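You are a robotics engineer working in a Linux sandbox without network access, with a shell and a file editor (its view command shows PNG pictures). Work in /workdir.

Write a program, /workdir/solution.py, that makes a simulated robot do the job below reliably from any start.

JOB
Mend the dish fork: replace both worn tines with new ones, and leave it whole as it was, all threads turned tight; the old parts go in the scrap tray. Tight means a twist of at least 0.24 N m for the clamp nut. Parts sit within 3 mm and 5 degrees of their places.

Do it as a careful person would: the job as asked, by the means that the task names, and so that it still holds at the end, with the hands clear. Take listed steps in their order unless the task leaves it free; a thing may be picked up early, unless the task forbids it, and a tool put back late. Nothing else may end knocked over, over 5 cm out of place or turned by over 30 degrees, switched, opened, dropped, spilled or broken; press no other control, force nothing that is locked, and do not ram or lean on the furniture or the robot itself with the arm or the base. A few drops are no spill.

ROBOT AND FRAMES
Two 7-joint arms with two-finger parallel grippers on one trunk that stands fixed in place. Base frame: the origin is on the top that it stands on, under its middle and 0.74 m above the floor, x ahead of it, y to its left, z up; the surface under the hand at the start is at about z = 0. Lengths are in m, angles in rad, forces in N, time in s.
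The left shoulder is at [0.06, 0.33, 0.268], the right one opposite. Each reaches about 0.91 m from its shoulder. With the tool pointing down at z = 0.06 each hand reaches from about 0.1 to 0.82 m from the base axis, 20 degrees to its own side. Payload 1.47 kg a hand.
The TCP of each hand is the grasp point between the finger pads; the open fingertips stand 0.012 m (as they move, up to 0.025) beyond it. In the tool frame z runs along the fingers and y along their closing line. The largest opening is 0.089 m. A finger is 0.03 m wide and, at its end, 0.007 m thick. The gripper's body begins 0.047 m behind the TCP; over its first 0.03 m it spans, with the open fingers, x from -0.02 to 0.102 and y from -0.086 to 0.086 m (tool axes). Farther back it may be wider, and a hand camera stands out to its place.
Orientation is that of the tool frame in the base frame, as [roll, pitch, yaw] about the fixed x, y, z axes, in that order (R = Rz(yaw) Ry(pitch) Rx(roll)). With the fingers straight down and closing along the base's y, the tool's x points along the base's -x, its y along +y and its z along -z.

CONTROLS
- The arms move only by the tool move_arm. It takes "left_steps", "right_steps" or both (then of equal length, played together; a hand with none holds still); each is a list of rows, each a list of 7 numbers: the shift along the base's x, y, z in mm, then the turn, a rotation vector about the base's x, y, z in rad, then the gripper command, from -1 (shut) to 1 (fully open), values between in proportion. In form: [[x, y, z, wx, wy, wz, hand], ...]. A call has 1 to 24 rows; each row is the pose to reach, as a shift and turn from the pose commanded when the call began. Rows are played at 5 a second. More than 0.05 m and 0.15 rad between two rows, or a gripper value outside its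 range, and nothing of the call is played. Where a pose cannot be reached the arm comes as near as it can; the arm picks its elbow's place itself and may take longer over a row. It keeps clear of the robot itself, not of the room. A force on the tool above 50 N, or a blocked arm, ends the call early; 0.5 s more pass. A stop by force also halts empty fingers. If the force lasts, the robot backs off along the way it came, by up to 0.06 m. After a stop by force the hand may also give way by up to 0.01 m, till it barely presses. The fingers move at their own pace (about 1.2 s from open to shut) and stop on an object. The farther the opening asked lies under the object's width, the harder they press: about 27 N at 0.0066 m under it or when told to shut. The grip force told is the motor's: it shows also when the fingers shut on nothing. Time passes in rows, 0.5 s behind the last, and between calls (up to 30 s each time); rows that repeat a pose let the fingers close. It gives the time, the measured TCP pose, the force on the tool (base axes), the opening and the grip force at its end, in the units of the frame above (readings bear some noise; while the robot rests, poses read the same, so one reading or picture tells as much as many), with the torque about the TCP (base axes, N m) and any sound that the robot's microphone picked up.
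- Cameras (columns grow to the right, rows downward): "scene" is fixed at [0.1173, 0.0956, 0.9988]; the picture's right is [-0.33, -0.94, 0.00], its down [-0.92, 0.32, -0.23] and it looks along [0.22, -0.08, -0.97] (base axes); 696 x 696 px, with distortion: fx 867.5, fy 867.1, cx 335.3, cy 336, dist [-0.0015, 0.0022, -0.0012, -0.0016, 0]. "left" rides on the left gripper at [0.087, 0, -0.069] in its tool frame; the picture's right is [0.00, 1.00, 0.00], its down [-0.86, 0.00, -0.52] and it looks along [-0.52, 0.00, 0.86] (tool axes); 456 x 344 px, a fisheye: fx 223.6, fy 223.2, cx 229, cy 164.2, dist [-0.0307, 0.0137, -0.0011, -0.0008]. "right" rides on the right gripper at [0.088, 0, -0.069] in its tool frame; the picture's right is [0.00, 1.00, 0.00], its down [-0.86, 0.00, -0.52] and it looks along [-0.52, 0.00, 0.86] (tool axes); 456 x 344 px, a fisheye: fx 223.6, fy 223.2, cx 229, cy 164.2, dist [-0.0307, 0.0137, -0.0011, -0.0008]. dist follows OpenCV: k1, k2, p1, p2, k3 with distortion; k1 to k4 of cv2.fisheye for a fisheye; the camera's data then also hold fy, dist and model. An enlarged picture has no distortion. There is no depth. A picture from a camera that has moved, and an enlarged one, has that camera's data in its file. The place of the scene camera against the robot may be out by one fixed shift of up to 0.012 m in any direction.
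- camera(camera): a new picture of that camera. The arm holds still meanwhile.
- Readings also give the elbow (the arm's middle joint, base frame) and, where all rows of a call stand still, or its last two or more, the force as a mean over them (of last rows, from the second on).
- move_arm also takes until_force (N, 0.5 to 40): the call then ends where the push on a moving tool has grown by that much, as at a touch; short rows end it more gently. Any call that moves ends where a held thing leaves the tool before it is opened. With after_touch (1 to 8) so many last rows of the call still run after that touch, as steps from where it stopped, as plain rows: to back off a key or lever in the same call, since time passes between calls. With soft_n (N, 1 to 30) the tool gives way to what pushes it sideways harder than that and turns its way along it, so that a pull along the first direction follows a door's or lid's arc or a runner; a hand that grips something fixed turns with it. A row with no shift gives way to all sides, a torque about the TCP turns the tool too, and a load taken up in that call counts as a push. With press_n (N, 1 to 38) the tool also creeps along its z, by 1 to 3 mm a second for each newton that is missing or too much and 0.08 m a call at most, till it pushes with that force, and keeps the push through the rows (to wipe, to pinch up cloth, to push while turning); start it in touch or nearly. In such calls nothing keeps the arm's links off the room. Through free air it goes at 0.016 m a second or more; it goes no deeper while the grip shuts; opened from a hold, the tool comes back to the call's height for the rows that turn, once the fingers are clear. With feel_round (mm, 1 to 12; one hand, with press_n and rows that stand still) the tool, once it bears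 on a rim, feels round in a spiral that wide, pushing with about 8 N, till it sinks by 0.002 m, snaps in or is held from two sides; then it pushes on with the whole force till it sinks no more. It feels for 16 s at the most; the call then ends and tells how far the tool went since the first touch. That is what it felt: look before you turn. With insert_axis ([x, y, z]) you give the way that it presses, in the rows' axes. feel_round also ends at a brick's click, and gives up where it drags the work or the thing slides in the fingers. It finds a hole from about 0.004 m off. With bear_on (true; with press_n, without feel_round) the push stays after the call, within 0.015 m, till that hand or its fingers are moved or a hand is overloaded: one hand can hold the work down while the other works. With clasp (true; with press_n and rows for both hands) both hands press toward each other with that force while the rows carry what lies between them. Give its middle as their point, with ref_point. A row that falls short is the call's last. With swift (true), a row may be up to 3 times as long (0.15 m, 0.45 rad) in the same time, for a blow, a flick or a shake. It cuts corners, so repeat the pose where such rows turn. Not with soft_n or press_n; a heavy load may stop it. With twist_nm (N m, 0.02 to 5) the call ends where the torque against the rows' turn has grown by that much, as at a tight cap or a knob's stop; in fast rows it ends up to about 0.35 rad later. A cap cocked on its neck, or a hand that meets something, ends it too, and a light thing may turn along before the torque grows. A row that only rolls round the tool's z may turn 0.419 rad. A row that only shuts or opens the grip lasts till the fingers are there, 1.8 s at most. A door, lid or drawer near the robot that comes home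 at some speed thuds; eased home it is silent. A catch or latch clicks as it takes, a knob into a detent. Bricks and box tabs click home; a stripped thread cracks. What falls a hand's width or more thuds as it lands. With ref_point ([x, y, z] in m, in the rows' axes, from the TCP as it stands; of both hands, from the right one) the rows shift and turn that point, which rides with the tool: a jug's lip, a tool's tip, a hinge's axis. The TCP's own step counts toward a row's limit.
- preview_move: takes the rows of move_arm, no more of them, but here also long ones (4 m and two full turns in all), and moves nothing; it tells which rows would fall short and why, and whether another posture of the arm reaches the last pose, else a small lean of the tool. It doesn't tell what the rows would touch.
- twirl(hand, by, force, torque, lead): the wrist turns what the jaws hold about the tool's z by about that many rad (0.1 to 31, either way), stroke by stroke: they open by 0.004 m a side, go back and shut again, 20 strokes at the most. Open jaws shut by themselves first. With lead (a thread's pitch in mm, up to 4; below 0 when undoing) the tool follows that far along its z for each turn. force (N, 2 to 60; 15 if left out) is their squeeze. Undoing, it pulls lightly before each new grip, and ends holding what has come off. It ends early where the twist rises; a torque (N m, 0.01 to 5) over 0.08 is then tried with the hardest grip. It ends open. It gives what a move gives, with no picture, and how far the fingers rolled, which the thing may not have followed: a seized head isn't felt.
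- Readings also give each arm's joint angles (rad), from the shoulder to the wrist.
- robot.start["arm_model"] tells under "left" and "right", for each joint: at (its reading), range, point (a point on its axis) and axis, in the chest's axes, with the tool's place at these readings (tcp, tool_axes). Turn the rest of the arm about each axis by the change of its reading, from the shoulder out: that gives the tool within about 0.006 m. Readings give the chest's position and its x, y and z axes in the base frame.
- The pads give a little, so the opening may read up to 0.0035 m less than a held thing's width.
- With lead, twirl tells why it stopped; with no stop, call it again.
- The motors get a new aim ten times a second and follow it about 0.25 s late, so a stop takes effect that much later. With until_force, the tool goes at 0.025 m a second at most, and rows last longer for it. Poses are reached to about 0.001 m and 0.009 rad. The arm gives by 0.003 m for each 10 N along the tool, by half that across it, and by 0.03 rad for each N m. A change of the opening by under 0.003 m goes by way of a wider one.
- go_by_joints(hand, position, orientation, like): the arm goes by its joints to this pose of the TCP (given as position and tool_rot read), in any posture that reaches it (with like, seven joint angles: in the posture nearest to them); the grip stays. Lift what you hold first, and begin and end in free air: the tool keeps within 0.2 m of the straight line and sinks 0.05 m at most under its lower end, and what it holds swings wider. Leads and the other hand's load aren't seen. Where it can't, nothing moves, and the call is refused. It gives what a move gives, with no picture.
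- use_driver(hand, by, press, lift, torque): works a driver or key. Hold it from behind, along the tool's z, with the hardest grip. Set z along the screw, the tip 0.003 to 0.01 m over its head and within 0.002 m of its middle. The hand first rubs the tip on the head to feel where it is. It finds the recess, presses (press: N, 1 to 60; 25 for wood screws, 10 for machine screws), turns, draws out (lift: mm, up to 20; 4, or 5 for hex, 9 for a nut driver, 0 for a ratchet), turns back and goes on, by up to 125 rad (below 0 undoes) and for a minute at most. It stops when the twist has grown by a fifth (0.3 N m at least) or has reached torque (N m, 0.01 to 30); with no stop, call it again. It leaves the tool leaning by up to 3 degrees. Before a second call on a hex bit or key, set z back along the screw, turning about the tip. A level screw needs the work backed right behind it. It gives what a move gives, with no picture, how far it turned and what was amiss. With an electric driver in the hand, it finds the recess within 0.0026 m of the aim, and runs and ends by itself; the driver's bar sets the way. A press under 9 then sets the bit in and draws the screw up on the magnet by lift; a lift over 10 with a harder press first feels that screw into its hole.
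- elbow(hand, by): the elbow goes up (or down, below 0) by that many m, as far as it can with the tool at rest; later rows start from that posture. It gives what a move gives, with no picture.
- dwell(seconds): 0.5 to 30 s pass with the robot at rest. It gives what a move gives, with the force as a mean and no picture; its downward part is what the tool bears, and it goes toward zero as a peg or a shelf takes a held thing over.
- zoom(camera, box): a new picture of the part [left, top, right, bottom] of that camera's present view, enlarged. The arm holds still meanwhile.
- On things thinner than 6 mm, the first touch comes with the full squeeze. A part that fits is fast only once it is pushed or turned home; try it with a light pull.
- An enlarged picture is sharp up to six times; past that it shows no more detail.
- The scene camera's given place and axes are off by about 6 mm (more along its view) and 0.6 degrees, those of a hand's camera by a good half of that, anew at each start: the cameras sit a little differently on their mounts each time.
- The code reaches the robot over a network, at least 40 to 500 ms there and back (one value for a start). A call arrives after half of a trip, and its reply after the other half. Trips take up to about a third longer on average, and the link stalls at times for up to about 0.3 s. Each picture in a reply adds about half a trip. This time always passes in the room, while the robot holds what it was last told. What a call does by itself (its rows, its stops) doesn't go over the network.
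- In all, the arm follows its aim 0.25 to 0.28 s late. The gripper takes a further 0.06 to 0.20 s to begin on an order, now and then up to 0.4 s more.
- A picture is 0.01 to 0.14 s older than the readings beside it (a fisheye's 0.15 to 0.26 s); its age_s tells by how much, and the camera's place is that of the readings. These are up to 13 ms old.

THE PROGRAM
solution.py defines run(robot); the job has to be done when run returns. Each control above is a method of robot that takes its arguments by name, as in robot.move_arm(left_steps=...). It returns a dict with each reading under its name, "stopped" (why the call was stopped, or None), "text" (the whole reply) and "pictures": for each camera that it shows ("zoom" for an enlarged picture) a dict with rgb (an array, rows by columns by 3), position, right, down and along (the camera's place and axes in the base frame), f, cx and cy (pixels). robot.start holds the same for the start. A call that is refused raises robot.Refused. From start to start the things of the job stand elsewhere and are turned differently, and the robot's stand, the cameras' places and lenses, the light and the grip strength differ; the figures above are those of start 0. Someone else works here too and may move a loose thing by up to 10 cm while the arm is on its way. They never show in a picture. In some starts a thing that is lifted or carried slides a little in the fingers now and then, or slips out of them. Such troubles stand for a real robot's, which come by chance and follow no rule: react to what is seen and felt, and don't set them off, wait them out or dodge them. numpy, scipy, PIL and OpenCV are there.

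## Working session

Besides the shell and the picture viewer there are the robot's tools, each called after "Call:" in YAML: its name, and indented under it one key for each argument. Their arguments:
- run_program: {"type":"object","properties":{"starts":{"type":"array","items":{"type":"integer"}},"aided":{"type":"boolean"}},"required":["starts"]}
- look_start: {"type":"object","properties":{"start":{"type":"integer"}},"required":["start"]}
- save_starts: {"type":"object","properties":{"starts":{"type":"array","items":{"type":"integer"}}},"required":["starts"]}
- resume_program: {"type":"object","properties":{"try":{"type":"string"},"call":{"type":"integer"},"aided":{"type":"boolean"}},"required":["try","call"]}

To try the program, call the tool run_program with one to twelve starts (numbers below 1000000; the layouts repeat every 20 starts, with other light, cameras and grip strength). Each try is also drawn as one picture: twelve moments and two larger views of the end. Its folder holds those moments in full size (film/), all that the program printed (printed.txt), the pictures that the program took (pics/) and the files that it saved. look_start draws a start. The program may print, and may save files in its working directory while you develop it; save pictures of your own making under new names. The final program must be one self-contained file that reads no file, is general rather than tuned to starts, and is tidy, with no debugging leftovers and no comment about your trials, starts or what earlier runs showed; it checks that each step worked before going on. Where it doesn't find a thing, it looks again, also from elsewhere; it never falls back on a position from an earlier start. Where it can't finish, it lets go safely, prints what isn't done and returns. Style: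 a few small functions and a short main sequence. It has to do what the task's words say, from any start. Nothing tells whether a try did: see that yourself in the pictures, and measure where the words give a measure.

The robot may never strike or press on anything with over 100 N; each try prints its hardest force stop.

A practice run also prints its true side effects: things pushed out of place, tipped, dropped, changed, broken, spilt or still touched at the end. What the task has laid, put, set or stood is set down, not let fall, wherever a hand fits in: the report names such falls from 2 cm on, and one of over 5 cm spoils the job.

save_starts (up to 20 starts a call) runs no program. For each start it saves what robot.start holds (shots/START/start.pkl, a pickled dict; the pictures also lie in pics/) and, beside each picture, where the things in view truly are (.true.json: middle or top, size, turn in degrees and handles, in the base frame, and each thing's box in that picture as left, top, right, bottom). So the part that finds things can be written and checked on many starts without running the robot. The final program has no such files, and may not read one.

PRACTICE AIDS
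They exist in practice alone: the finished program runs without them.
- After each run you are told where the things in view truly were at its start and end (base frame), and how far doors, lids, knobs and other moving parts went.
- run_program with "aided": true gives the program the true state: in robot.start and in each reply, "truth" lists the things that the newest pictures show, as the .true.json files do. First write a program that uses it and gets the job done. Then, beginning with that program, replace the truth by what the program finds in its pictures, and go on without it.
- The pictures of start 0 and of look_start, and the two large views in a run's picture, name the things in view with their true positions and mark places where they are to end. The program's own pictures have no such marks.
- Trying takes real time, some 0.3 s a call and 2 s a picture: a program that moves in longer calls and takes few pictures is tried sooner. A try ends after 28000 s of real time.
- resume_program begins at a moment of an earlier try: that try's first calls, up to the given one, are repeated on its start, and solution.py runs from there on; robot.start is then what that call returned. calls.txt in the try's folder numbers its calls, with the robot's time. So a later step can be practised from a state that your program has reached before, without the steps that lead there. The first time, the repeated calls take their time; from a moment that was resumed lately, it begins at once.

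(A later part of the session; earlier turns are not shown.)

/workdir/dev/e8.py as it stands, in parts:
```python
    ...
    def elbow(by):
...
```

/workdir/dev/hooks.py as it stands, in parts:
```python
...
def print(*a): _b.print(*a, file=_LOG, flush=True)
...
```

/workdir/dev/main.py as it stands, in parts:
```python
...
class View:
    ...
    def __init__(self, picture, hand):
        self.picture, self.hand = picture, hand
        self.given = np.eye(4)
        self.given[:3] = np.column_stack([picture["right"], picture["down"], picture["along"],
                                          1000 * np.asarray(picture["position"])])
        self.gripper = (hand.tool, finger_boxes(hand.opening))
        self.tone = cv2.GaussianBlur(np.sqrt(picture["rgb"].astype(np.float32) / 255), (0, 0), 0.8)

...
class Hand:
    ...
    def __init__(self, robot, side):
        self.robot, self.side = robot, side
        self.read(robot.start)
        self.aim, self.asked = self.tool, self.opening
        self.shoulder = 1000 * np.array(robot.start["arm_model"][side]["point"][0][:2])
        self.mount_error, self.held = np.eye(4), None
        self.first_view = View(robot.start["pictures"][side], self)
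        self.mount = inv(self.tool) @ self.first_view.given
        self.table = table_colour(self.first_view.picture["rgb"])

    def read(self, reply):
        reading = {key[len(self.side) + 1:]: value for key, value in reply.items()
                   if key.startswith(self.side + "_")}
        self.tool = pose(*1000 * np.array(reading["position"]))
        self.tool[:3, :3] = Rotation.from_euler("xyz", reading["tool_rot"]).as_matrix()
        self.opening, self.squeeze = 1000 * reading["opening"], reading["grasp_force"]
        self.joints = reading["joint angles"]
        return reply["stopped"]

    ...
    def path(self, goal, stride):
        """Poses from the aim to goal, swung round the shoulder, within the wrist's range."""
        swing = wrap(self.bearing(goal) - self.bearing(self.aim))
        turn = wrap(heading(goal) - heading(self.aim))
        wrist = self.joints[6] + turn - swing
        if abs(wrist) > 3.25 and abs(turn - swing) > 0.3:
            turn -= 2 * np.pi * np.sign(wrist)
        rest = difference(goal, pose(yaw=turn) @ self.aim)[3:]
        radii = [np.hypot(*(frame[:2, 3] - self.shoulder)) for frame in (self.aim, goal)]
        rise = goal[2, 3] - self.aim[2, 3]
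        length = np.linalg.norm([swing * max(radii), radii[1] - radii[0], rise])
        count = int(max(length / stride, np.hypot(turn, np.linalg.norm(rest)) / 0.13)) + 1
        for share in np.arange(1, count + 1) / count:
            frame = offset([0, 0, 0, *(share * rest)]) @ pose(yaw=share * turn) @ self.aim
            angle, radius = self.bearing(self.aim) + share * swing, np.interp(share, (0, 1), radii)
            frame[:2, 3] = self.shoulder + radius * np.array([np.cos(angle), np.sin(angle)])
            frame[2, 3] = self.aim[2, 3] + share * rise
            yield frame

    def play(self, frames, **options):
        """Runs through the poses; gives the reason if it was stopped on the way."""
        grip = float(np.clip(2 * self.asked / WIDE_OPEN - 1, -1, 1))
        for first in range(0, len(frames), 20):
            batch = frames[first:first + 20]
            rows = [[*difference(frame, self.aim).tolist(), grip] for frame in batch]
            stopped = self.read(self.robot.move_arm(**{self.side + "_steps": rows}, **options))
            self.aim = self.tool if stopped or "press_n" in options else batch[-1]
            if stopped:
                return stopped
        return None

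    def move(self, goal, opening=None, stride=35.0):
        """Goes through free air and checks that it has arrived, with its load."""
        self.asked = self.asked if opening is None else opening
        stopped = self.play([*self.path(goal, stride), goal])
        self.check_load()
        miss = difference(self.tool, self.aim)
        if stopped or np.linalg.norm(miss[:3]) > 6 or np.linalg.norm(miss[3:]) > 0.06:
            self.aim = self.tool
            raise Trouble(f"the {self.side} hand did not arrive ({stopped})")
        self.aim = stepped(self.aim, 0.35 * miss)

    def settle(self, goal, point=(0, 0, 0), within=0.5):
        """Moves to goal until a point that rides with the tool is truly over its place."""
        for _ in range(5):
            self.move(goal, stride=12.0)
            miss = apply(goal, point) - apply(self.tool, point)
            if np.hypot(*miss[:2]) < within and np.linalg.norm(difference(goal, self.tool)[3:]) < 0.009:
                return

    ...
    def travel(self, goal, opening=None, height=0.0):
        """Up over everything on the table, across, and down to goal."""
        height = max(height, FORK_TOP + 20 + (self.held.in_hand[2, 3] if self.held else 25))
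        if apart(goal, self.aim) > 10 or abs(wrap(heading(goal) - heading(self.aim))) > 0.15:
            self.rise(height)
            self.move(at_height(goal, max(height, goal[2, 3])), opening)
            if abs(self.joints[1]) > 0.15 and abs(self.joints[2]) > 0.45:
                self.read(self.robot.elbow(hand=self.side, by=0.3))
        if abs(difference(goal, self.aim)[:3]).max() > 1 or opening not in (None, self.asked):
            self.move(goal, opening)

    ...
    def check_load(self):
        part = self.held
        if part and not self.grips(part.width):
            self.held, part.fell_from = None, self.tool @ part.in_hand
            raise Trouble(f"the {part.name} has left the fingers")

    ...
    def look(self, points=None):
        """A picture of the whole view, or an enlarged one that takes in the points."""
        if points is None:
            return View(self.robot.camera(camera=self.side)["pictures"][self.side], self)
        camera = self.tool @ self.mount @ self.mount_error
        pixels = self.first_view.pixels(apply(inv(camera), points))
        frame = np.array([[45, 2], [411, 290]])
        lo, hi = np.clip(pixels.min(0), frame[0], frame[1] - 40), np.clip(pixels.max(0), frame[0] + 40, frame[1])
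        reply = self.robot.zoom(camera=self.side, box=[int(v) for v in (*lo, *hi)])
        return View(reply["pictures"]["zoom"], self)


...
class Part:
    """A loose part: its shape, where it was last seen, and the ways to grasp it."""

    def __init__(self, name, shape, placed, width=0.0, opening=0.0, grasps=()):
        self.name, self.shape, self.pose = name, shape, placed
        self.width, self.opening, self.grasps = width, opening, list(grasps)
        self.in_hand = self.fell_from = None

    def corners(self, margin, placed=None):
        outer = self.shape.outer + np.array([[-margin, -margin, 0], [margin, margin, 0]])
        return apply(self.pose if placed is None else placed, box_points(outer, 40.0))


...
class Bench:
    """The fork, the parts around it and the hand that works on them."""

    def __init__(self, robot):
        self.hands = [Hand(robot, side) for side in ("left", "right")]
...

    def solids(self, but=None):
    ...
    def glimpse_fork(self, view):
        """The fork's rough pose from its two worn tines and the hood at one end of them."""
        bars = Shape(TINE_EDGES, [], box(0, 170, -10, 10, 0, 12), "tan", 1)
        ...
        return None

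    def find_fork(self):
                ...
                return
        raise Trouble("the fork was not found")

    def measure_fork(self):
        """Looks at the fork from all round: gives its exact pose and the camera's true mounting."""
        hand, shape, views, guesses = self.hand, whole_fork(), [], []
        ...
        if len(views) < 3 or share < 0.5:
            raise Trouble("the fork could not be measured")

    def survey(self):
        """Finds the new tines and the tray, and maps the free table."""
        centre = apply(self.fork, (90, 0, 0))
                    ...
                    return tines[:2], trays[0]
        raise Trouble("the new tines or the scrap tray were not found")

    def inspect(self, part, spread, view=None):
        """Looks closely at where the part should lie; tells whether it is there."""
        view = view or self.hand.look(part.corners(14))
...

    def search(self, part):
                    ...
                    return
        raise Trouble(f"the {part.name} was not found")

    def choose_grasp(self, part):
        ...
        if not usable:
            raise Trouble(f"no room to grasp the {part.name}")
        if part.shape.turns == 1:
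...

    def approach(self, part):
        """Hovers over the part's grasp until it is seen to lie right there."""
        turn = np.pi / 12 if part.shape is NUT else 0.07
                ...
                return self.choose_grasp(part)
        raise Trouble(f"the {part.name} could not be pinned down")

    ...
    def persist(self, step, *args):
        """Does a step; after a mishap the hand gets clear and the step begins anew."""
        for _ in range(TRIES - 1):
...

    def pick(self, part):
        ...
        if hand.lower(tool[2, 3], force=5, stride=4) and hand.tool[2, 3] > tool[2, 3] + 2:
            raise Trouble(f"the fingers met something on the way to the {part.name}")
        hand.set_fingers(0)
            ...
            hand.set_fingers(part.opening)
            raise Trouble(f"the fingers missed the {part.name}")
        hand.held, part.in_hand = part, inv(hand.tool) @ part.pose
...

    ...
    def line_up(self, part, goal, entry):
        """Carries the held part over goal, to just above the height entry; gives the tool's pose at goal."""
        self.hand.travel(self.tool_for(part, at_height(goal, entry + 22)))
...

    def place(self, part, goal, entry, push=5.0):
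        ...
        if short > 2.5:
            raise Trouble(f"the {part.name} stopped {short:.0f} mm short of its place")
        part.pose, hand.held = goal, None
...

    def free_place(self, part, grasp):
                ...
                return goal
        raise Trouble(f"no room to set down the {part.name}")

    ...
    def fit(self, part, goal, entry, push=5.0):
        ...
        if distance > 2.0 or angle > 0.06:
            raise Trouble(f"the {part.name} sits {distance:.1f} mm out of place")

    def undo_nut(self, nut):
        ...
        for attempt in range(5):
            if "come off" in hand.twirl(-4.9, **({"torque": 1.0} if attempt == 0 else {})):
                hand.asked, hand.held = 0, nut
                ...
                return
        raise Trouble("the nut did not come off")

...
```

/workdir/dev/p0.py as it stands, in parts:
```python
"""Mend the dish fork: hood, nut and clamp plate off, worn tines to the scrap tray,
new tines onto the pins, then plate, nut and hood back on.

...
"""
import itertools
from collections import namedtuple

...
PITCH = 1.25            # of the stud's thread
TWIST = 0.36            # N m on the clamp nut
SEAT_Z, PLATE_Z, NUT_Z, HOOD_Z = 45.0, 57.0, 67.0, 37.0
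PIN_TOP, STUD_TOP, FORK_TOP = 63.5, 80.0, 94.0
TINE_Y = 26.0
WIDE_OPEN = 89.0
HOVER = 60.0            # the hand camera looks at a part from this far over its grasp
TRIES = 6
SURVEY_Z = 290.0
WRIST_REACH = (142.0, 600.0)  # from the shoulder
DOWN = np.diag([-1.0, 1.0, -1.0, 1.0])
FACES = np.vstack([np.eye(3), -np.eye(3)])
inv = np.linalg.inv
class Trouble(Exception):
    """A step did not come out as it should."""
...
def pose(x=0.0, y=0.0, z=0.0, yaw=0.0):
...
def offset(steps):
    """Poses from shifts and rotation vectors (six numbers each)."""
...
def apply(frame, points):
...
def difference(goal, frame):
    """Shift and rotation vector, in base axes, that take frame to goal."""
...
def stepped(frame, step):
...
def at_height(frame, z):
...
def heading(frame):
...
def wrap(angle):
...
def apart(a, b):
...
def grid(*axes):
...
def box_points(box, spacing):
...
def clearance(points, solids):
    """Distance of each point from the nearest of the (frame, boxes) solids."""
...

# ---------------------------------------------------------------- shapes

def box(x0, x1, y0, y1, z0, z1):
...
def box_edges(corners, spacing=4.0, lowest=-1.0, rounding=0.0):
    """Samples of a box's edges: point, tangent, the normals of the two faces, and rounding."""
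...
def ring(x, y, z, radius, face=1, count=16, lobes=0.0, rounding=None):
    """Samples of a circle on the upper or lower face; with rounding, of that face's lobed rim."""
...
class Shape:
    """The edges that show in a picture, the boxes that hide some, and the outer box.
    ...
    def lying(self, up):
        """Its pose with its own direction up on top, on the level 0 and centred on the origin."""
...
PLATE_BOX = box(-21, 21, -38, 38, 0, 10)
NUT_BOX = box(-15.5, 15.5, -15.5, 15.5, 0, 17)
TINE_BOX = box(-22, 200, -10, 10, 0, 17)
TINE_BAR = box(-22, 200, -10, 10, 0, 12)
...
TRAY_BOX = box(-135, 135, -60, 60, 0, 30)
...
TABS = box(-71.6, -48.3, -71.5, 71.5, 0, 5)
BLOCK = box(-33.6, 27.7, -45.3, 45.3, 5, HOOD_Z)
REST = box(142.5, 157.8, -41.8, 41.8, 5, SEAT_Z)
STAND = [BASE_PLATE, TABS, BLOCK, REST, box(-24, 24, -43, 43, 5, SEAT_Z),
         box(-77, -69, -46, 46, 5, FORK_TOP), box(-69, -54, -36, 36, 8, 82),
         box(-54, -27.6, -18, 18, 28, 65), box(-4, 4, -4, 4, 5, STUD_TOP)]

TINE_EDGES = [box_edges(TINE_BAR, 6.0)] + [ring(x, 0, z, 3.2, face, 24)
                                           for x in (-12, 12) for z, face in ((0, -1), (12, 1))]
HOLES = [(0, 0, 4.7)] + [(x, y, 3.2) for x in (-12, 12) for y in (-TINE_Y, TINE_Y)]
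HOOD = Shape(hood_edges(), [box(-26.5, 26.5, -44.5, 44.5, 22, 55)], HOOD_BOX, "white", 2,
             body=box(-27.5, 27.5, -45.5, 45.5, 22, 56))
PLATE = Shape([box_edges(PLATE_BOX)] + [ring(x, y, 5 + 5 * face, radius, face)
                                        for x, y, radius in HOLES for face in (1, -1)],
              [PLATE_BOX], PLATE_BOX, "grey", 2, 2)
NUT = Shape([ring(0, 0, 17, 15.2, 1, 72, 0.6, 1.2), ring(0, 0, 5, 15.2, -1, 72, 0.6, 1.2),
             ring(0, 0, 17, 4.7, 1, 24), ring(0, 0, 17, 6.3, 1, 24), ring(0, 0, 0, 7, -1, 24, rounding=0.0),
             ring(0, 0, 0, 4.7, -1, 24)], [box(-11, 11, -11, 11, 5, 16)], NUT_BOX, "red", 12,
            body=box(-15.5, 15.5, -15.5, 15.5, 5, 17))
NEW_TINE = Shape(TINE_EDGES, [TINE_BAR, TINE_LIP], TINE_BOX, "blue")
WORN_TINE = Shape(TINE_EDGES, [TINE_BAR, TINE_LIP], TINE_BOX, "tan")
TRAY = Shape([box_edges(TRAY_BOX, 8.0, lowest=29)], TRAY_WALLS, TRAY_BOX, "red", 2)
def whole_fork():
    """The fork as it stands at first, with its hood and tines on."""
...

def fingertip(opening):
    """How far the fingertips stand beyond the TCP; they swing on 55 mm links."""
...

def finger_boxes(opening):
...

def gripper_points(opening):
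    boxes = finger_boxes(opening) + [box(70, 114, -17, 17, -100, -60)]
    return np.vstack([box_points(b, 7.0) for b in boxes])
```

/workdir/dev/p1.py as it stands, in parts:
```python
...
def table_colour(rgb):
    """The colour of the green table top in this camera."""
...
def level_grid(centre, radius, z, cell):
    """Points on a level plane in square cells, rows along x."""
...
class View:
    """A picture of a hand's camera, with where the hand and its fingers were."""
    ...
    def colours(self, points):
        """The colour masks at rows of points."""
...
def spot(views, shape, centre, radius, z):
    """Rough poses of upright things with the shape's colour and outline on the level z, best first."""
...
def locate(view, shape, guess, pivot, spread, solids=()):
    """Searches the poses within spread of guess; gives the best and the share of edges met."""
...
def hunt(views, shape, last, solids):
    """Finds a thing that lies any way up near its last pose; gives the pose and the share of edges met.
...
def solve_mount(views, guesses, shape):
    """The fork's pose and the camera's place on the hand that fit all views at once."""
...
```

```bash
cd /workdir; python - <<'E'
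s=open('dev/p0.py').read()
s=s.replace('''NUT = Shape([ring(0, 0, 17, 15.2, 1, 72, 0.6, 1.2), ring(0, 0, 5, 15.2, -1, 72, 0.6, 1.2),
             ring(0, 0, 17, 4.7, 1, 24), ring(0, 0, 17, 6.3, 1, 24), ring(0, 0, 0, 7, -1, 24, rounding=0.0),
             ring(0, 0, 0, 4.7, -1, 24)], [box(-11, 11, -11, 11, 5, 16)], NUT_BOX, "red", 12,
            body=box(-15.5, 15.5, -15.5, 15.5, 5, 17))''','''NUT = Shape([ring(0, 0, 17.9, 15.6, 1, 72, 0.48, 1.6), ring(0, 0, 4.2, 15.6, -1, 72, 0.48, 1.6),
             ring(0, 0, 17.1, 4.55, 1, 24), ring(0, 0, 17.1, 6.25, 1, 24),
             ring(0, 0, 0, 7, -1, 24, rounding=0.0), ring(0, 0, 0, 4.55, -1, 24)],
            [box(-10, 10, -10, 10, 5, 16)], NUT_BOX, "red", 12, body=box(-15.5, 15.5, -15.5, 15.5, 4, 18))''')
s=s.replace('NUT_BOX = box(-15.5, 15.5, -15.5, 15.5, 0, 17)','NUT_BOX = box(-15.5, 15.5, -15.5, 15.5, 0, 18)')
s=s.replace('''TINE_EDGES = [box_edges(TINE_BAR, 6.0)] + [ring(x, 0, z, 3.2, face, 24)
                                           for x in (-12, 12) for z, face in ((0, -1), (12, 1))]''','''TINE_EDGES = [box_edges(TINE_BAR, 6.0, rounding=0.5)] + [ring(x, 0, 6 + 6 * face, 3.3, face, 24)
                                                         for x in (-12, 12) for face in (1, -1)]''')
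s=s.replace('[(x, y, 3.2) for x','[(x, y, 3.35) for x')
s=s.replace('BLOCK = box(-33.6, 27.7, -45.3, 45.3,','BLOCK = box(-33.6, 27.9, -45.5, 45.5,')
s=s.replace('''def gripper_points(opening):
    boxes = finger_boxes(opening) + [box(70, 114, -17, 17, -100, -60)]
    return np.vstack([box_points(b, 7.0) for b in boxes])''','''@functools.cache
def gripper_points(opening):
    """Points all over the fingers, the gripper's body and its camera."""
    boxes = finger_boxes(opening) + [box(70, 114, -17, 17, -100, -60)]
    return np.vstack([box_points(b, 7.0) for b in boxes])''')
s=s.replace('import itertools\n','import functools\nimport itertools\n')
open('dev/p0.py','w').write(s)
E
cat > dev/p2.py <<'E'
# ---------------------------------------------------------------- moving

class Hand:
    """One arm: its readings, the pose it was last told, its camera and what it holds."""

    def __init__(self, robot, side):
        self.robot, self.side, self.held, self.skyline = robot, side, None, FORK_TOP
        self.read(robot.start)
        self.aim, self.asked = self.tool, self.opening
        self.shoulder = 1000 * np.array(robot.start["arm_model"][side]["point"][0][:2])
        picture = robot.start["pictures"][side]
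        camera = pose(*1000 * np.asarray(picture["position"]))
        camera[:3, :3] = np.column_stack([picture["right"], picture["down"], picture["along"]])
        self.mount, self.table = inv(self.tool) @ camera, table_colour(picture["rgb"])
        self.first_view = View(picture, self)

    def read(self, reply):
        reading = {key[len(self.side) + 1:]: value for key, value in reply.items()
                   if key.startswith(self.side + "_")}
        self.tool = pose(*1000 * np.array(reading["position"]))
        self.tool[:3, :3] = Rotation.from_euler("xyz", reading["tool_rot"]).as_matrix()
        self.opening, self.squeeze = 1000 * reading["opening"], reading["grasp_force"]
        self.joints = reading["joint angles"]
        return reply["stopped"]

    def bearing(self, frame):
        x, y = frame[:2, 3] - self.shoulder
        return np.arctan2(y, x)

    def radius(self, frame):
        return np.hypot(*(frame[:2, 3] - self.shoulder))

    def wrist_turn(self, tool):
        """How far the camera points away from the line out of the shoulder."""
        return abs(wrap(heading(tool) - self.bearing(tool)))

    def reaches(self, tool):
        wrist = tool @ WRIST
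        span = np.hypot(self.radius(wrist) - 76, wrist[2, 3] - 268)
        return WRIST_REACH[0] < span < WRIST_REACH[1] and self.wrist_turn(tool) < np.pi - 0.2

    def path(self, goal, stride):
        """Poses from the aim to goal, swung round the shoulder, within the wrist's range."""
        swing = wrap(self.bearing(goal) - self.bearing(self.aim))
        turn = wrap(heading(goal) - heading(self.aim))
        wrist = self.joints[6] + turn - swing
        if abs(wrist) > 3.25 and abs(turn - swing) > 0.3:
            turn -= 2 * np.pi * np.sign(wrist)
        tilt = Rotation.from_matrix((inv(pose(yaw=turn) @ self.aim) @ goal)[:3, :3]).as_rotvec()
        radii, rise = [self.radius(self.aim), self.radius(goal)], goal[2, 3] - self.aim[2, 3]
        length = np.linalg.norm([swing * max(radii), radii[1] - radii[0], rise])
        count = int(max(length / stride, (abs(turn) + np.linalg.norm(tilt)) / 0.13)) + 1
        frames = []
        for share in np.arange(1, count + 1) / count:
            frames.append(pose(yaw=share * turn) @ self.aim @ offset([0, 0, 0, *(share * tilt)]))
            angle, radius = self.bearing(self.aim) + share * swing, np.interp(share, (0, 1), radii)
            frames[-1][:2, 3] = self.shoulder + radius * np.array([np.cos(angle), np.sin(angle)])
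            frames[-1][2, 3] = self.aim[2, 3] + share * rise
        return frames

    def play(self, frames, **options):
        """Runs through the poses; gives the reason if it was stopped on the way."""
        grip = float(np.clip(2 * self.asked / WIDE_OPEN - 1, -1, 1))
        for first in range(0, len(frames), 24):
            batch = frames[first:first + 24]
            rows = [[*difference(frame, self.aim).tolist(), grip] for frame in batch]
            stopped = self.read(self.robot.move_arm(**{self.side + "_steps": rows}, **options))
            self.aim = self.tool if stopped or "press_n" in options else batch[-1]
            self.check_load()
            if stopped:
                return stopped
        return None

    def move(self, goal, opening=None, stride=None):
        """Goes through free air, gently when loaded, and checks that it has arrived."""
        self.asked = self.asked if opening is None else opening
        stopped = self.play(self.path(goal, stride or (22.0 if self.held else 35.0)) + [goal])
        miss = difference(self.tool, self.aim)
        if stopped or np.linalg.norm(miss[:3]) > 6 or np.linalg.norm(miss[3:]) > 0.06:
            self.aim = self.tool
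            raise Trouble(f"the {self.side} hand did not arrive ({stopped})")
        self.aim = stepped(self.aim, 0.35 * miss)

    def settle(self, goal, point=(0, 0, 0), within=0.5):
        """Moves to goal until a point that rides with the tool is truly over its place."""
        for _ in range(5):
            self.move(goal, stride=12.0)
            miss = apply(goal, point) - apply(self.tool, point)
            if np.hypot(*miss[:2]) < within and np.linalg.norm(difference(goal, self.tool)[3:]) < 0.009:
                return

    def lower(self, z, force=4.0):
        """Goes straight down to z, or until it touches."""
        self.play(self.path(at_height(self.aim, z), 2.0), until_force=force)

    def rise(self, z, stride=None):
        if self.aim[2, 3] < z - 1:
            self.move(at_height(self.aim, z), stride=stride)

    def travel(self, goal, opening=None):
        """Up over everything on the table, across, and down to goal."""
        step = difference(goal, self.aim)
        if np.hypot(*step[:2]) > 10 or np.linalg.norm(step[3:]) > 0.15:
            points = gripper_points(0)
            if self.held:
                points = np.vstack([points, self.held.corners(0, self.held.in_hand)])
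            height = self.skyline + 20 - min((points @ tool[2, :3]).min() for tool in (self.aim, goal))
            self.rise(height)
            self.move(at_height(goal, max(height, goal[2, 3])), opening)
            if abs(self.joints[1]) > 0.15 and abs(self.joints[2]) > 0.45:
                self.read(self.robot.elbow(hand=self.side, by=0.3))
        if abs(difference(goal, self.aim)[:3]).max() > 1 or opening not in (None, self.asked):
            self.move(goal, opening)

    def park(self):
        """Swings out to its own side, high up and out of the other arm's way."""
        angle = 0.9 * np.sign(self.shoulder[1])
        goal = pose(yaw=angle - self.bearing(self.aim)) @ self.aim
        goal[:3, 3] = [*self.shoulder + 290 * np.array([np.cos(angle), np.sin(angle)]), 350]
        self.rise(350)
        self.move(goal)

    def set_fingers(self, opening):
        self.asked = opening
        self.play([self.aim, self.aim])

    def let_go(self, opening):
        """Opens, and draws back along the fingers."""
        self.held = None
        self.set_fingers(opening)
        self.move(self.aim @ pose(z=-HOVER), stride=15.0)

    def grips(self, width):
        return abs(self.opening - width + 1) < 3.5 and self.squeeze > 8

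    def check_load(self):
        part = self.held
        if part and not self.grips(part.grasp.width):
            self.held, part.lost, part.pose = None, True, self.tool @ part.in_hand
            raise Trouble(f"the {part.name} has left the fingers")

    def get_clear(self):
        self.play(self.path(self.aim @ pose(z=-30), 6.0), until_force=15)

    def twirl(self, turns, **options):
        reply = self.robot.twirl(hand=self.side, by=2 * np.pi * turns,
                                 lead=float(np.sign(turns)) * PITCH, **options)
        stopped = self.read(reply)
        self.aim, self.asked = self.tool, self.opening
        return stopped or ""

    def look(self, points=None):
        """A picture of the whole view, or an enlarged one that takes in the points."""
        if points is None:
            reply, name = self.robot.camera(camera=self.side), self.side
        else:
            pixels = self.first_view.pixels(apply(inv(self.tool @ self.mount), points))
            first, last = np.array([[45, 2], [411, 290]])
            corners = [*np.clip(pixels.min(0), first, last - 40), *np.clip(pixels.max(0), first + 40, last)]
            reply, name = self.robot.zoom(camera=self.side, box=[int(v) for v in corners]), "zoom"
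        self.read(reply)
        return View(reply["pictures"][name], self)


# ---------------------------------------------------------------- the parts

# The tool's pose in the part's frame, the part's width there, the opening to come with,
# and how the part is then to lie when set down (None for a grasp that fits it to the fork).
Grasp = namedtuple("Grasp", "tool width opening lay")


def upright_grasps(width, opening, tip_height, places, yaws):
    """Grasps from above with the fingertips so high over the part's underside."""
    return [Grasp(pose(x, 0, tip_height + fingertip(width), yaw) @ DOWN, width, opening, None)
            for x in places for yaw in yaws]


def reach_in(shape, up, side, lean, lay, floor=2.0, shift=0.0):
    """Two grasps from the side up, leaning toward side, with the fingertips clear of both opposite faces."""
    closing, along = np.cross(up, side), -np.cos(lean) * up - np.sin(lean) * side
    size = shape.body[1] - shape.body[0]
    width, tip = abs(closing @ size), shape.body.mean(0) + up * abs(up @ size) / 2 + side * shift + 30 * along
    for face, share in ((up, np.sin(lean)), (side, np.cos(lean))):
        tip = tip + face * max((shape.outer @ face).min() + floor + 15 * share - tip @ face, 0)
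    for sign in (1, -1):
        tool = pose(*tip - fingertip(width) * along)
        tool[:3, :3] = np.column_stack([sign * np.cross(closing, along), sign * closing, along])
        yield Grasp(tool, width, min(width + 11, WIDE_OPEN), lay)


class Part:
    """A loose part: its shape, where it was last seen, and the ways to grasp it."""

    def __init__(self, name, shape, placed, grasps=()):
        self.name, self.shape, self.pose, self.grasps = name, shape, placed, list(grasps)
        self.grasp = self.in_hand = None
        self.lost, self.misses = False, 0

    @property
    def middle(self):
        return apply(self.pose, self.shape.middle)

    def corners(self, margin, placed=None):
        outer = self.shape.outer + np.array([[-margin, -margin, 0], [margin, margin, 0]])
        return apply(self.pose if placed is None else placed, box_points(outer, 40.0))

    def off_place(self, goal):
        """Distance of its middle from where it belongs, and the angle that it is out."""
        return (np.linalg.norm(self.middle - apply(goal, self.shape.middle)),
                min(np.linalg.norm(difference(goal @ twin, self.pose)[3:]) for twin in self.shape.twins))

    def found_at(self, placed):
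        """Takes the twin of a pose that is most nearly upright and turned as before."""
        self.lost = False
        self.pose = max((placed @ twin for twin in self.shape.twins), key=lambda frame: (
            2 * abs(frame[2, :3]).max() + frame[2, 2] + 0.001 * np.trace(frame[:3, :3].T @ self.pose[:3, :3])))

    def ways(self, placed):
        """The grasps that lead on when it lies so, and those that only move it elsewhere."""
        shape, up = self.shape, FACES[np.argmax(FACES @ placed[2, :3])]
        size = shape.body[1] - shape.body[0]
        sides = [side for side in FACES if side @ up == 0 and abs(np.cross(up, side) @ size) < 80]
        shifts = (0, 25, 50, 75) if size[0] > 150 else (0,)
        moving = [grasp for floor in (2.0, 7.0) for shift in shifts for side in sides
                  for grasp in reach_in(shape, up, side, 0.0, shape.lying(up), floor, shift)]
        if up[2] > 0:
            return self.grasps, moving
        if size[0] > 150:
            # Set down half rolled over, a bar that lay on its side falls flat.
            return [grasp for side in sides if up[1] for grasp in reach_in(
                shape, up, side, 0.0, shape.lying(up + FACES[2]), 12.0)], moving
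        best = max(side[2] for side in sides)
        return [grasp for lean in np.radians([45, 30, 60]) for side in sides if side[2] == best
                for grasp in reach_in(shape, up, side, lean, shape.lying(side))], moving


def tine(name, shape, placed):
    grasps = [grasp for opening, tip in ((33, 1.5), (27, 1.5), (27, 7)) for grasp in
              upright_grasps(20, opening, tip, (70, 56, 84, 98), [0])
              + upright_grasps(20, opening, tip, (108, 94, 122, 136, 150), [np.pi])]
    return Part(name, shape, placed, grasps)


def yaw_spread(part):
    return np.pi / 12 if part.shape is NUT else 0.07


class Bench:
    """The fork, the parts around it and the hand that works on them."""

    def __init__(self, robot):
        self.hand, self.spare = Hand(robot, "left"), Hand(robot, "right")
        self.fork, self.room, self.parts, self.bad_places = None, None, [], []

    def solids(self, but=None):
        return [(self.fork, STAND)] + [(part.pose, part.shape.boxes) for part in self.parts
                                       if part is not but and part is not self.hand.held]

    # ---- finding

    def overlook(self, point, count=4, height=SURVEY_Z):
        """Takes the camera over a point on the table, to one side of it after another."""
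        hand, tools = self.hand, []
        for turn in np.pi * np.array([0, 0.5, 1, -0.5, 0.25, -0.75, -0.25, 0.75]):
            tool = pose(*point[:2], height, hand.bearing(pose(*point)) + np.pi / 2 + turn) \
                @ pose(20 - 0.45 * height) @ DOWN
            radius = hand.radius(tool)
            tool[:2, 3] = hand.shoulder + (tool[:2, 3] - hand.shoulder) * np.clip(radius, 260, 600) / radius
            tool[0, 3] = min(tool[0, 3], 420)
            tools += [tool] * hand.reaches(tool)
        for tool in tools[:count]:
            hand.rise(height)
            hand.travel(tool, None if hand.held else WIDE_OPEN)
            yield hand

    def glimpse_fork(self, view):
        """The fork's rough pose from its two worn tines and the hood at one end of them."""
        bars = Shape(TINE_EDGES, [TINE_BAR], box(0, 170, -10, 10, 0, 12), "tan")
        found = [bar @ pose(85) for bar in spot([view], bars, (300, 0), 600, SEAT_Z)]
        for a, b in itertools.combinations(found, 2):
            along, across = apply(inv(a), b[:3, 3])[:2]
            if abs(abs(across) - 2 * TINE_Y) < 10 and abs(along) < 60:
                middle = a @ pose(along / 2, across / 2, -SEAT_Z)
                ends = [middle @ pose(yaw=yaw) @ pose(-114) for yaw in (0, np.pi)]
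                white = [view.colours(level_grid(end[:, 3], 24, FORK_TOP, 3.0))["white"].mean() for end in ends]
                if max(white) > 0.3:
                    return ends[int(np.argmax(white))]
        return None

    def find_fork(self):
        later = (hand.look() for y in (0, 300, -300) for hand in self.overlook((300, y), 2))
        for view in itertools.chain([self.hand.first_view, self.spare.first_view], later):
            self.fork = self.glimpse_fork(view)
            if self.fork is not None:
                return
        raise Trouble("the fork was not found")

    def measure_fork(self):
        """Looks at the fork from all round: gives its exact pose and the camera's true mounting."""
        hand, shape, views, guesses = self.hand, whole_fork(), [], []
        for yaw, x, z in ((0, 10, 190), (-np.pi / 2, -30, 215), (-np.pi / 2, 110, 215),
                          (np.pi / 2, -30, 215), (np.pi / 2, 110, 215), (np.pi, 30, 175)):
            tool = self.fork @ pose(x, 0, z, yaw) @ pose(-30) @ DOWN
            if hand.reaches(tool):
                hand.travel(tool, WIDE_OPEN)
                views.append(hand.look(apply(self.fork, box_points(shape.outer, 40.0))))
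                spread = (10, 10, 0, 0, 0, 0.02) if guesses else (24, 14, 0, 0, 0, 0.07)
                self.fork = locate(views[-1], shape, self.fork, self.fork, spread)[0]
                guesses.append(locate(views[-1], shape, self.fork, self.fork, (6, 6, 9, 0, 0, 0.012))[0])
        self.fork, share = solve_mount(views, guesses, shape)
        if len(views) < 3 or share < 0.45:
            raise Trouble("the fork could not be measured")

    def survey(self):
        """Finds the new tines and the tray, and maps the free table."""
        centre, views = apply(self.fork, (90, 0, 0)), []
        for hand in itertools.chain(self.overlook(centre), self.overlook(apply(self.fork, (300, 0, 0)))):
            views.append(hand.look())
            tines, trays = spot(views, NEW_TINE, centre, 390, 0), spot(views, TRAY, centre, 600, 0)
            if len(views) >= 3 and len(tines) >= 2 and trays:
                self.map_table(views, [(placed, [TINE_BOX]) for placed in tines[:2]])
                return tines[:2], trays[0]
        raise Trouble("the new tines or the scrap tray were not found")

    def map_table(self, views, loose):
        """Makes room(points): the distance to whatever is neither bare table, fork nor tine."""
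        cell = 4.0
        points = level_grid(self.fork[:, 3], 480, 0, cell)
        known = clearance(points.reshape(-1, 3), [(self.fork, [box(-100, 200, -72, 72, 0, 9)]), *loose]) < 20
        clear = np.any([view.colours(points)["table"] for view in views], 0) | known.reshape(points.shape[:2])
        room = cell * cv2.distanceTransform(np.pad(clear, 1).astype(np.uint8), cv2.DIST_L2, 5)[1:-1, 1:-1]
        self.room = lambda places: map_coordinates(room, (places - points[0, 0])[:, :2].T / cell, order=0).min()

    def inspect(self, part, spread):
        """Looks closely at where the part should lie; tells whether it is there."""
        view, pivot = self.hand.look(part.corners(14)), pose(*part.middle, heading(part.pose))
        guesses = [part.pose]
        if len(part.shape.twins) == 1:
            guesses.append(pivot @ pose(yaw=np.pi) @ inv(pivot) @ part.pose)
        placed, share = max((locate(view, part.shape, guess, pivot, spread, self.solids(part))
                             for guess in guesses), key=lambda fit: fit[1])
        part.lost = share < 0.55
        part.pose = part.pose if part.lost else placed
        return not part.lost

    def search(self, part):
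        """Looks from several sides for a part that has fallen or been moved, near its last place first."""
        for x, y in ((0, 0), (0, 0), (0, 170), (0, -170), (-150, 0), (150, 0)):
            last = pose(x, y) @ part.pose
            centre = apply(last, part.shape.middle) * [1, 1, 0.4]
            area = level_grid(centre, 110 + 0.4 * np.ptp(part.shape.outer[:, 0]), centre[2], 20).reshape(-1, 3)
            views = [hand.look(area) for hand in self.overlook(centre, 4, 210)]
            placed, share = hunt(views, part.shape, last, self.solids(part))
            if share > 0.55:
                part.found_at(placed)
                self.hand.skyline = max(FORK_TOP, part.corners(0)[:, 2].max())
                return
        raise Trouble(f"the {part.name} was not found")

    # ---- planning

    def room_for(self, tool, opening, part):
        """Whether the arm can hold the open gripper there without touching anything but the part."""
        points, wrist = apply(tool, gripper_points(opening)), (tool @ WRIST)[None, :3, 3]
        return (self.hand.reaches(tool) and points[:, 2].min() > 0.5
                and (tool[2, 2] < -0.93 or self.room(wrist) > 50)
                and clearance(points, self.solids(part)).min() > 1.5)

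    def usable(self, part, placed, grasps):
        if len(part.shape.twins) > 1:
            grasps = sorted(grasps, key=lambda grasp: self.hand.wrist_turn(placed @ grasp.tool))
        for grasp in grasps:
            after = None if grasp.lay is None else apply(grasp.lay @ grasp.tool, gripper_points(grasp.width))
            if (after is None or after[:, 2].min() > 0.5) and self.room_for(placed @ grasp.tool, grasp.opening, part):
                yield grasp

    def choose_grasp(self, part):
        """The best grasp that there is room for, or the next one after each miss."""
        grasps = [grasp for way in part.ways(part.pose) for grasp in self.usable(part, part.pose, way)]
        if not grasps:
            part.lost = True
            raise Trouble(f"no room to grasp the {part.name}")
        return grasps[part.misses % len(grasps)]

    def tool_for(self, part, goal):
        """A tool pose within reach that brings the held part to goal."""
        tools = [goal @ twin @ inv(part.in_hand) for twin in part.shape.twins if twin[2, 2] * goal[2, 2] > 0.99]
        return next((tool for tool in tools if self.hand.reaches(tool)), goal @ inv(part.in_hand))

    def free_place(self, part):
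        """A clear spot near the fork where the held part can be set down and taken on from."""
        lay = part.shape.lying(FACES[2]) if part.grasp.lay is None else part.grasp.lay
        outline = apply(lay, box_points(part.shape.outer, 15.0)) * [1, 1, 0]
        things = [(self.fork, STAND), *self.bad_places] + [
            (other.pose, [other.shape.outer]) for other in self.parts if other is not part]
        options = []
        for x, y, turn in grid(np.arange(-300, 301, 20), np.arange(-300, 301, 20), range(-3, 5)):
            place = pose(x, y) @ self.fork @ pose(yaw=turn * np.pi / 4)
            room = self.room(apply(place, outline))
            if room > 25 and self.hand.radius(place) > 275:
                options.append((np.hypot(x, y) - 2.5 * min(room, 95) + 999 * (turn != 0), place))
        for _, place in sorted(options, key=lambda option: option[0]):
            goal = place @ lay
            if (clearance(apply(place, outline + [0, 0, 3]), things).min() > 38
                    and self.room_for(self.tool_for(part, goal), part.grasp.opening, part)
                    and any(self.usable(part, goal, part.ways(goal)[0]))):
                return goal
        raise Trouble(f"no room to set down the {part.name}")

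    # ---- handling

    def persist(self, step, *args):
        """Does a step; after a mishap the hand gets clear and the step begins anew."""
        for attempt in range(TRIES):
            try:
                if attempt:
                    self.hand.get_clear()
                return step(*args)
            except Trouble:
                if attempt == TRIES - 1:
                    raise

    def approach(self, part):
        """Hovers over the part's grasp until it is seen to lie right there."""
        for _ in range(4):
            if part.lost:
                self.search(part)
            grasp, before = self.choose_grasp(part), part.middle
            part.misses += 1
            self.hand.travel(part.pose @ grasp.tool @ pose(z=-HOVER), grasp.opening)
            part.misses -= 1
            if self.inspect(part, (8, 8, 0, 0, 0, yaw_spread(part))) and np.linalg.norm(part.middle - before) < 12:
                return self.choose_grasp(part)
        raise Trouble(f"the {part.name} could not be pinned down")

    def grab(self, part):
        hand, grasp = self.hand, self.approach(part)
        tool = part.pose @ grasp.tool
        part.misses, part.lost = part.misses + 1, True
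        hand.travel(tool @ pose(z=-HOVER), grasp.opening)
        hand.settle(tool @ pose(z=-20 if grasp.lay is None else -40), within=0.7)
        way = difference(tool, hand.tool)[:3] @ tool[:3, 2]
        hand.play(hand.path(hand.aim @ pose(z=way), 4.0), until_force=5)
        if apply(inv(tool), hand.tool[:3, 3])[2] < -2.5:
            raise Trouble(f"the fingers met something on the way to the {part.name}")
        hand.set_fingers(0)
        if not hand.grips(grasp.width):
            hand.set_fingers(grasp.opening)
            raise Trouble(f"the fingers missed the {part.name}")
        part.misses, part.lost = 0, False
        hand.held, part.grasp, part.in_hand = part, grasp, inv(hand.tool) @ part.pose
        hand.rise(tool[2, 3] + 28, stride=4.0)
        hand.skyline = FORK_TOP

    def pick(self, part):
        """Takes the part upright into the hand; one that has toppled is first stood up on the table."""
        for _ in range(5):
            if self.hand.held is not part:
                self.grab(part)
            if part.grasp.lay is None:
                return
            self.put_down(part)
        raise Trouble(f"the {part.name} could not be stood up")

    def measure_held(self, part):
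        """Sees how the part now lies between the fingers: slid, and perhaps tilted as well."""
        hand = self.hand
        guess, pivot = hand.tool @ part.in_hand, hand.tool @ pose(z=fingertip(part.grasp.width) - 6)
        view = hand.look(part.corners(14, guess))
        hand.check_load()
        turn = np.pi / 12 if part.shape is NUT else 0.012
        level, tilted = (locate(view, part.shape, guess, pivot, (10, 1, 6, 0.07 * tilt, tilt, turn))
                         for tilt in (0.0, 0.15))
        placed, share = tilted if tilted[1] > level[1] + 0.05 else level
        if share > 0.5:
            part.in_hand = inv(hand.tool) @ placed
        return share > 0.5

    def line_up(self, part, goal, entry):
        """Carries the held part over goal, to just above the height entry; gives the tool's pose at goal."""
        self.hand.travel(self.tool_for(part, pose(z=entry + 22) @ goal))
        self.measure_held(part)
        tool = self.tool_for(part, goal)
        self.hand.settle(pose(z=entry + 3) @ tool, part.in_hand[:3, 3])
        return tool

    def set_down(self, part, goal, entry, push=0.0, slack=2.5):
        """Lowers the held part to goal; with push, it feels for its way in and is pressed home."""
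        hand, tool = self.hand, self.line_up(part, goal, entry)
        hand.lower(tool[2, 3] - 3)
        if push and (hand.tool[2, 3] > tool[2, 3] + slack or part.shape is HOOD):
            hand.play([hand.aim] * 2, press_n=push, feel_round=3)
        short = hand.tool[2, 3] - tool[2, 3]
        if short > slack:
            raise Trouble(f"the {part.name} stopped {short:.0f} mm short of its place")
        part.pose = pose(z=max(short - 2, 0)) @ tool @ part.in_hand

    def release(self, part):
        """Lets go of the part and looks at how it lies."""
        rolled = abs(part.pose[2, :3]).max() < 0.9
        self.hand.let_go(part.grasp.width + 4 if rolled else part.grasp.opening)
        if rolled or not self.inspect(part, (4, 4, 0, 0, 0, yaw_spread(part))):
            self.search(part)

    def put_down(self, part):
        goal = self.free_place(part)
        self.bad_places.append((goal, [part.shape.outer]))
        self.set_down(part, goal, 6, slack=5)
        self.bad_places.pop()
        self.release(part)

    # ---- the steps of the job

    def set_aside(self, part):
        self.pick(part)
        self.put_down(part)

    def scrap(self, part, tray):
        """Lays a worn tine in the tray, whichever side of it is up."""
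        hand = self.hand
        if part.lost:
            self.search(part)
        if not lies_in(part, tray):
            if hand.held is not part:
                self.grab(part)
            hand.travel(self.tool_for(part, pose(z=110) @ self.bed(part, tray)))
            if not self.inspect(tray, (12, 12, 0, 0, 0, 0.07)):
                self.search(tray)
            self.set_down(part, self.bed(part, tray), 30, slack=13)
            self.release(part)
        if not lies_in(part, tray):
            raise Trouble(f"the {part.name} is not in the scrap tray")

    def bed(self, part, tray):
        """A place along the tray for the held tine, clear of what is in there and easy to reach."""
        lay = part.shape.lying(FACES[np.argmax(-FACES @ part.in_hand[2, :3])])
        others = [(other.pose, other.shape.boxes) for other in self.parts if other not in (part, tray)]
        beds = [tray.pose @ pose(0, y, 4, yaw) @ lay for y in (-20, 20, -32, 32) for yaw in (0, np.pi)]
        return max(beds, key=lambda bed: (
            self.hand.reaches(bed @ inv(part.in_hand)), min(clearance(part.corners(0, bed), others).min(), 14),
            -round(abs(apply(inv(tray.pose), bed[:3, 3])[1])), self.hand.radius(bed @ inv(part.in_hand))))

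    def fit(self, part, goal, entry, push=0.0):
        self.pick(part)
        self.set_down(part, goal, entry - goal[2, 3], push)
        self.release(part)
        distance, angle = part.off_place(goal)
        if distance > 2.3 or angle > 0.06:
            raise Trouble(f"the {part.name} sits {distance:.1f} mm out of place")

    def unscrew(self, nut):
        """Turns the nut off the stud; ends with it in the fingers."""
        hand, grasp = self.hand, self.approach(nut)
        tool = pose(*self.fork[:2, 3], nut.pose[2, 3], heading(nut.pose)) @ grasp.tool
        hand.settle(pose(z=20) @ tool)
        hand.settle(tool)
        for attempt in range(5):
            if "come off" in hand.twirl(-4.9, **({"torque": 1.0} if attempt == 0 else {})):
                hand.asked, hand.held, nut.grasp, nut.in_hand = 0, nut, grasp, inv(grasp.tool)
                return
        nut.lost = True
        raise Trouble("the nut did not come off")

    def screw_on(self, nut):
        """Sets the nut over the stud, turns it tight and sees that it is down on the plate."""
        hand, seat = self.hand, self.fork @ pose(z=NUT_Z)
        self.pick(nut)
        self.set_down(nut, pose(z=THREAD) @ seat, STUD_TOP - NUT_Z - THREAD, push=8)
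        hand.held, nut.pose, stopped = None, seat, ""
        for _ in range(5):
            stopped = stopped or hand.twirl(4.9, torque=TWIST)
        hand.let_go(nut.grasp.opening)
        if not self.inspect(nut, (0, 0, 9, 0, 0, np.pi / 12)):
            raise Trouble("the nut has come off the stud")
        if "torque asked for" not in stopped or nut.off_place(seat)[0] > 2.0:
            self.unscrew(nut)
            raise Trouble("the nut did not go down tight")

    def stand_down(self):
        """Puts down whatever is held and takes the hand up and clear."""
        hand, part = self.hand, self.hand.held
        for step in (lambda: hand.held and self.put_down(part),
                     lambda: hand.held and (hand.lower(20.0), hand.let_go(part.grasp.opening)),
                     lambda: hand.rise(SURVEY_Z)):
            with contextlib.suppress(Trouble, hand.robot.Refused):
                step()


def lies_in(part, tray):
    corners = apply(inv(tray.pose), part.corners(0))
    return (abs(corners[:, :2]) < TRAY_BOX[1, :2]).all() and corners[:, 2].max() < 36


def plan(bench):
    """Looks the bench over; gives the steps of the job as (words, step, arguments)."""
    bench.persist(bench.spare.park)
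    bench.find_fork()
    bench.persist(bench.measure_fork)
    new_poses, tray_pose = bench.persist(bench.survey)
    fork = bench.fork
    seats = [fork @ pose(0, y, SEAT_Z) for y in (-TINE_Y, TINE_Y)]
    hood = Part("hood", HOOD, fork @ pose(z=HOOD_Z), upright_grasps(55, 72, 31, [0], (np.pi / 2, -np.pi / 2)))
    nut = Part("nut", NUT, fork @ pose(z=NUT_Z), upright_grasps(31, 48, 3, [0], np.arange(12) * np.pi / 6))
    plate = Part("clamp plate", PLATE, fork @ pose(z=PLATE_Z), upright_grasps(76, WIDE_OPEN, 1.5, [0], (0, np.pi)))
    worn = [tine("worn tine", WORN_TINE, seat) for seat in seats]
    new = sorted((tine("new tine", NEW_TINE, placed) for placed in new_poses),
                 key=lambda part: abs(apply(inv(fork), part.middle)[1]))
    seats.sort(key=lambda seat: -apart(seat, new[1].pose))
    tray = Part("scrap tray", TRAY, tray_pose)
    bench.parts = [hood, nut, plate, *worn, *new, tray]
    return [("take the hood off", bench.set_aside, hood),
            ("undo the nut", bench.unscrew, nut),
            ("set the nut aside", bench.set_aside, nut),
            ("take the clamp plate off", bench.set_aside, plate),
            *[("scrap a worn tine", bench.scrap, part, tray) for part in worn],
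            *[("fit a new tine", bench.fit, part, seat, PIN_TOP) for part, seat in zip(new, seats)],
            ("fit the clamp plate", bench.fit, plate, plate.pose, STUD_TOP, 8),
            ("turn the nut tight", bench.screw_on, nut),
            ("fit the hood", bench.fit, hood, hood.pose, NUT_Z + 18, 22)]


def run(robot):
    bench, steps = Bench(robot), [("mend the fork",)]
    try:
        steps = plan(bench)
        while steps:
            bench.persist(*steps[0][1:])
            steps.pop(0)
    except (Trouble, robot.Refused) as trouble:
        print(f"Stopped: {trouble}. Not done: {', '.join(step[0] for step in steps)}.")
    bench.stand_down()
E
python - <<'E'
s=open('/workdir/dev/p0.py').read()
s=s.replace('import functools\n','import contextlib\nimport functools\n')
s=s.replace('TWIST = 0.36 ','THREAD = 8.3            # the nut meets the thread this far above its seat\nTWIST = 0.36 ')
s=s.replace('''# ---------------------------------------------------------------- shapes
''','''# ---------------------------------------------------------------- shapes
''')
s=s.replace('def fingertip(opening):','WRIST = pose(z=-247)   # in the tool\'s frame\n\n\ndef fingertip(opening):')
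open('/workdir/dev/p0.py','w').write(s)
E
cat dev/p0.py dev/p1.py dev/p2.py > dev/main.py; rm dev/p[012].py; wc -l dev/main.py; python -c "
import sys; sys.path.insert(0,'dev'); import main"
```

```text
1142 dev/main.py
```

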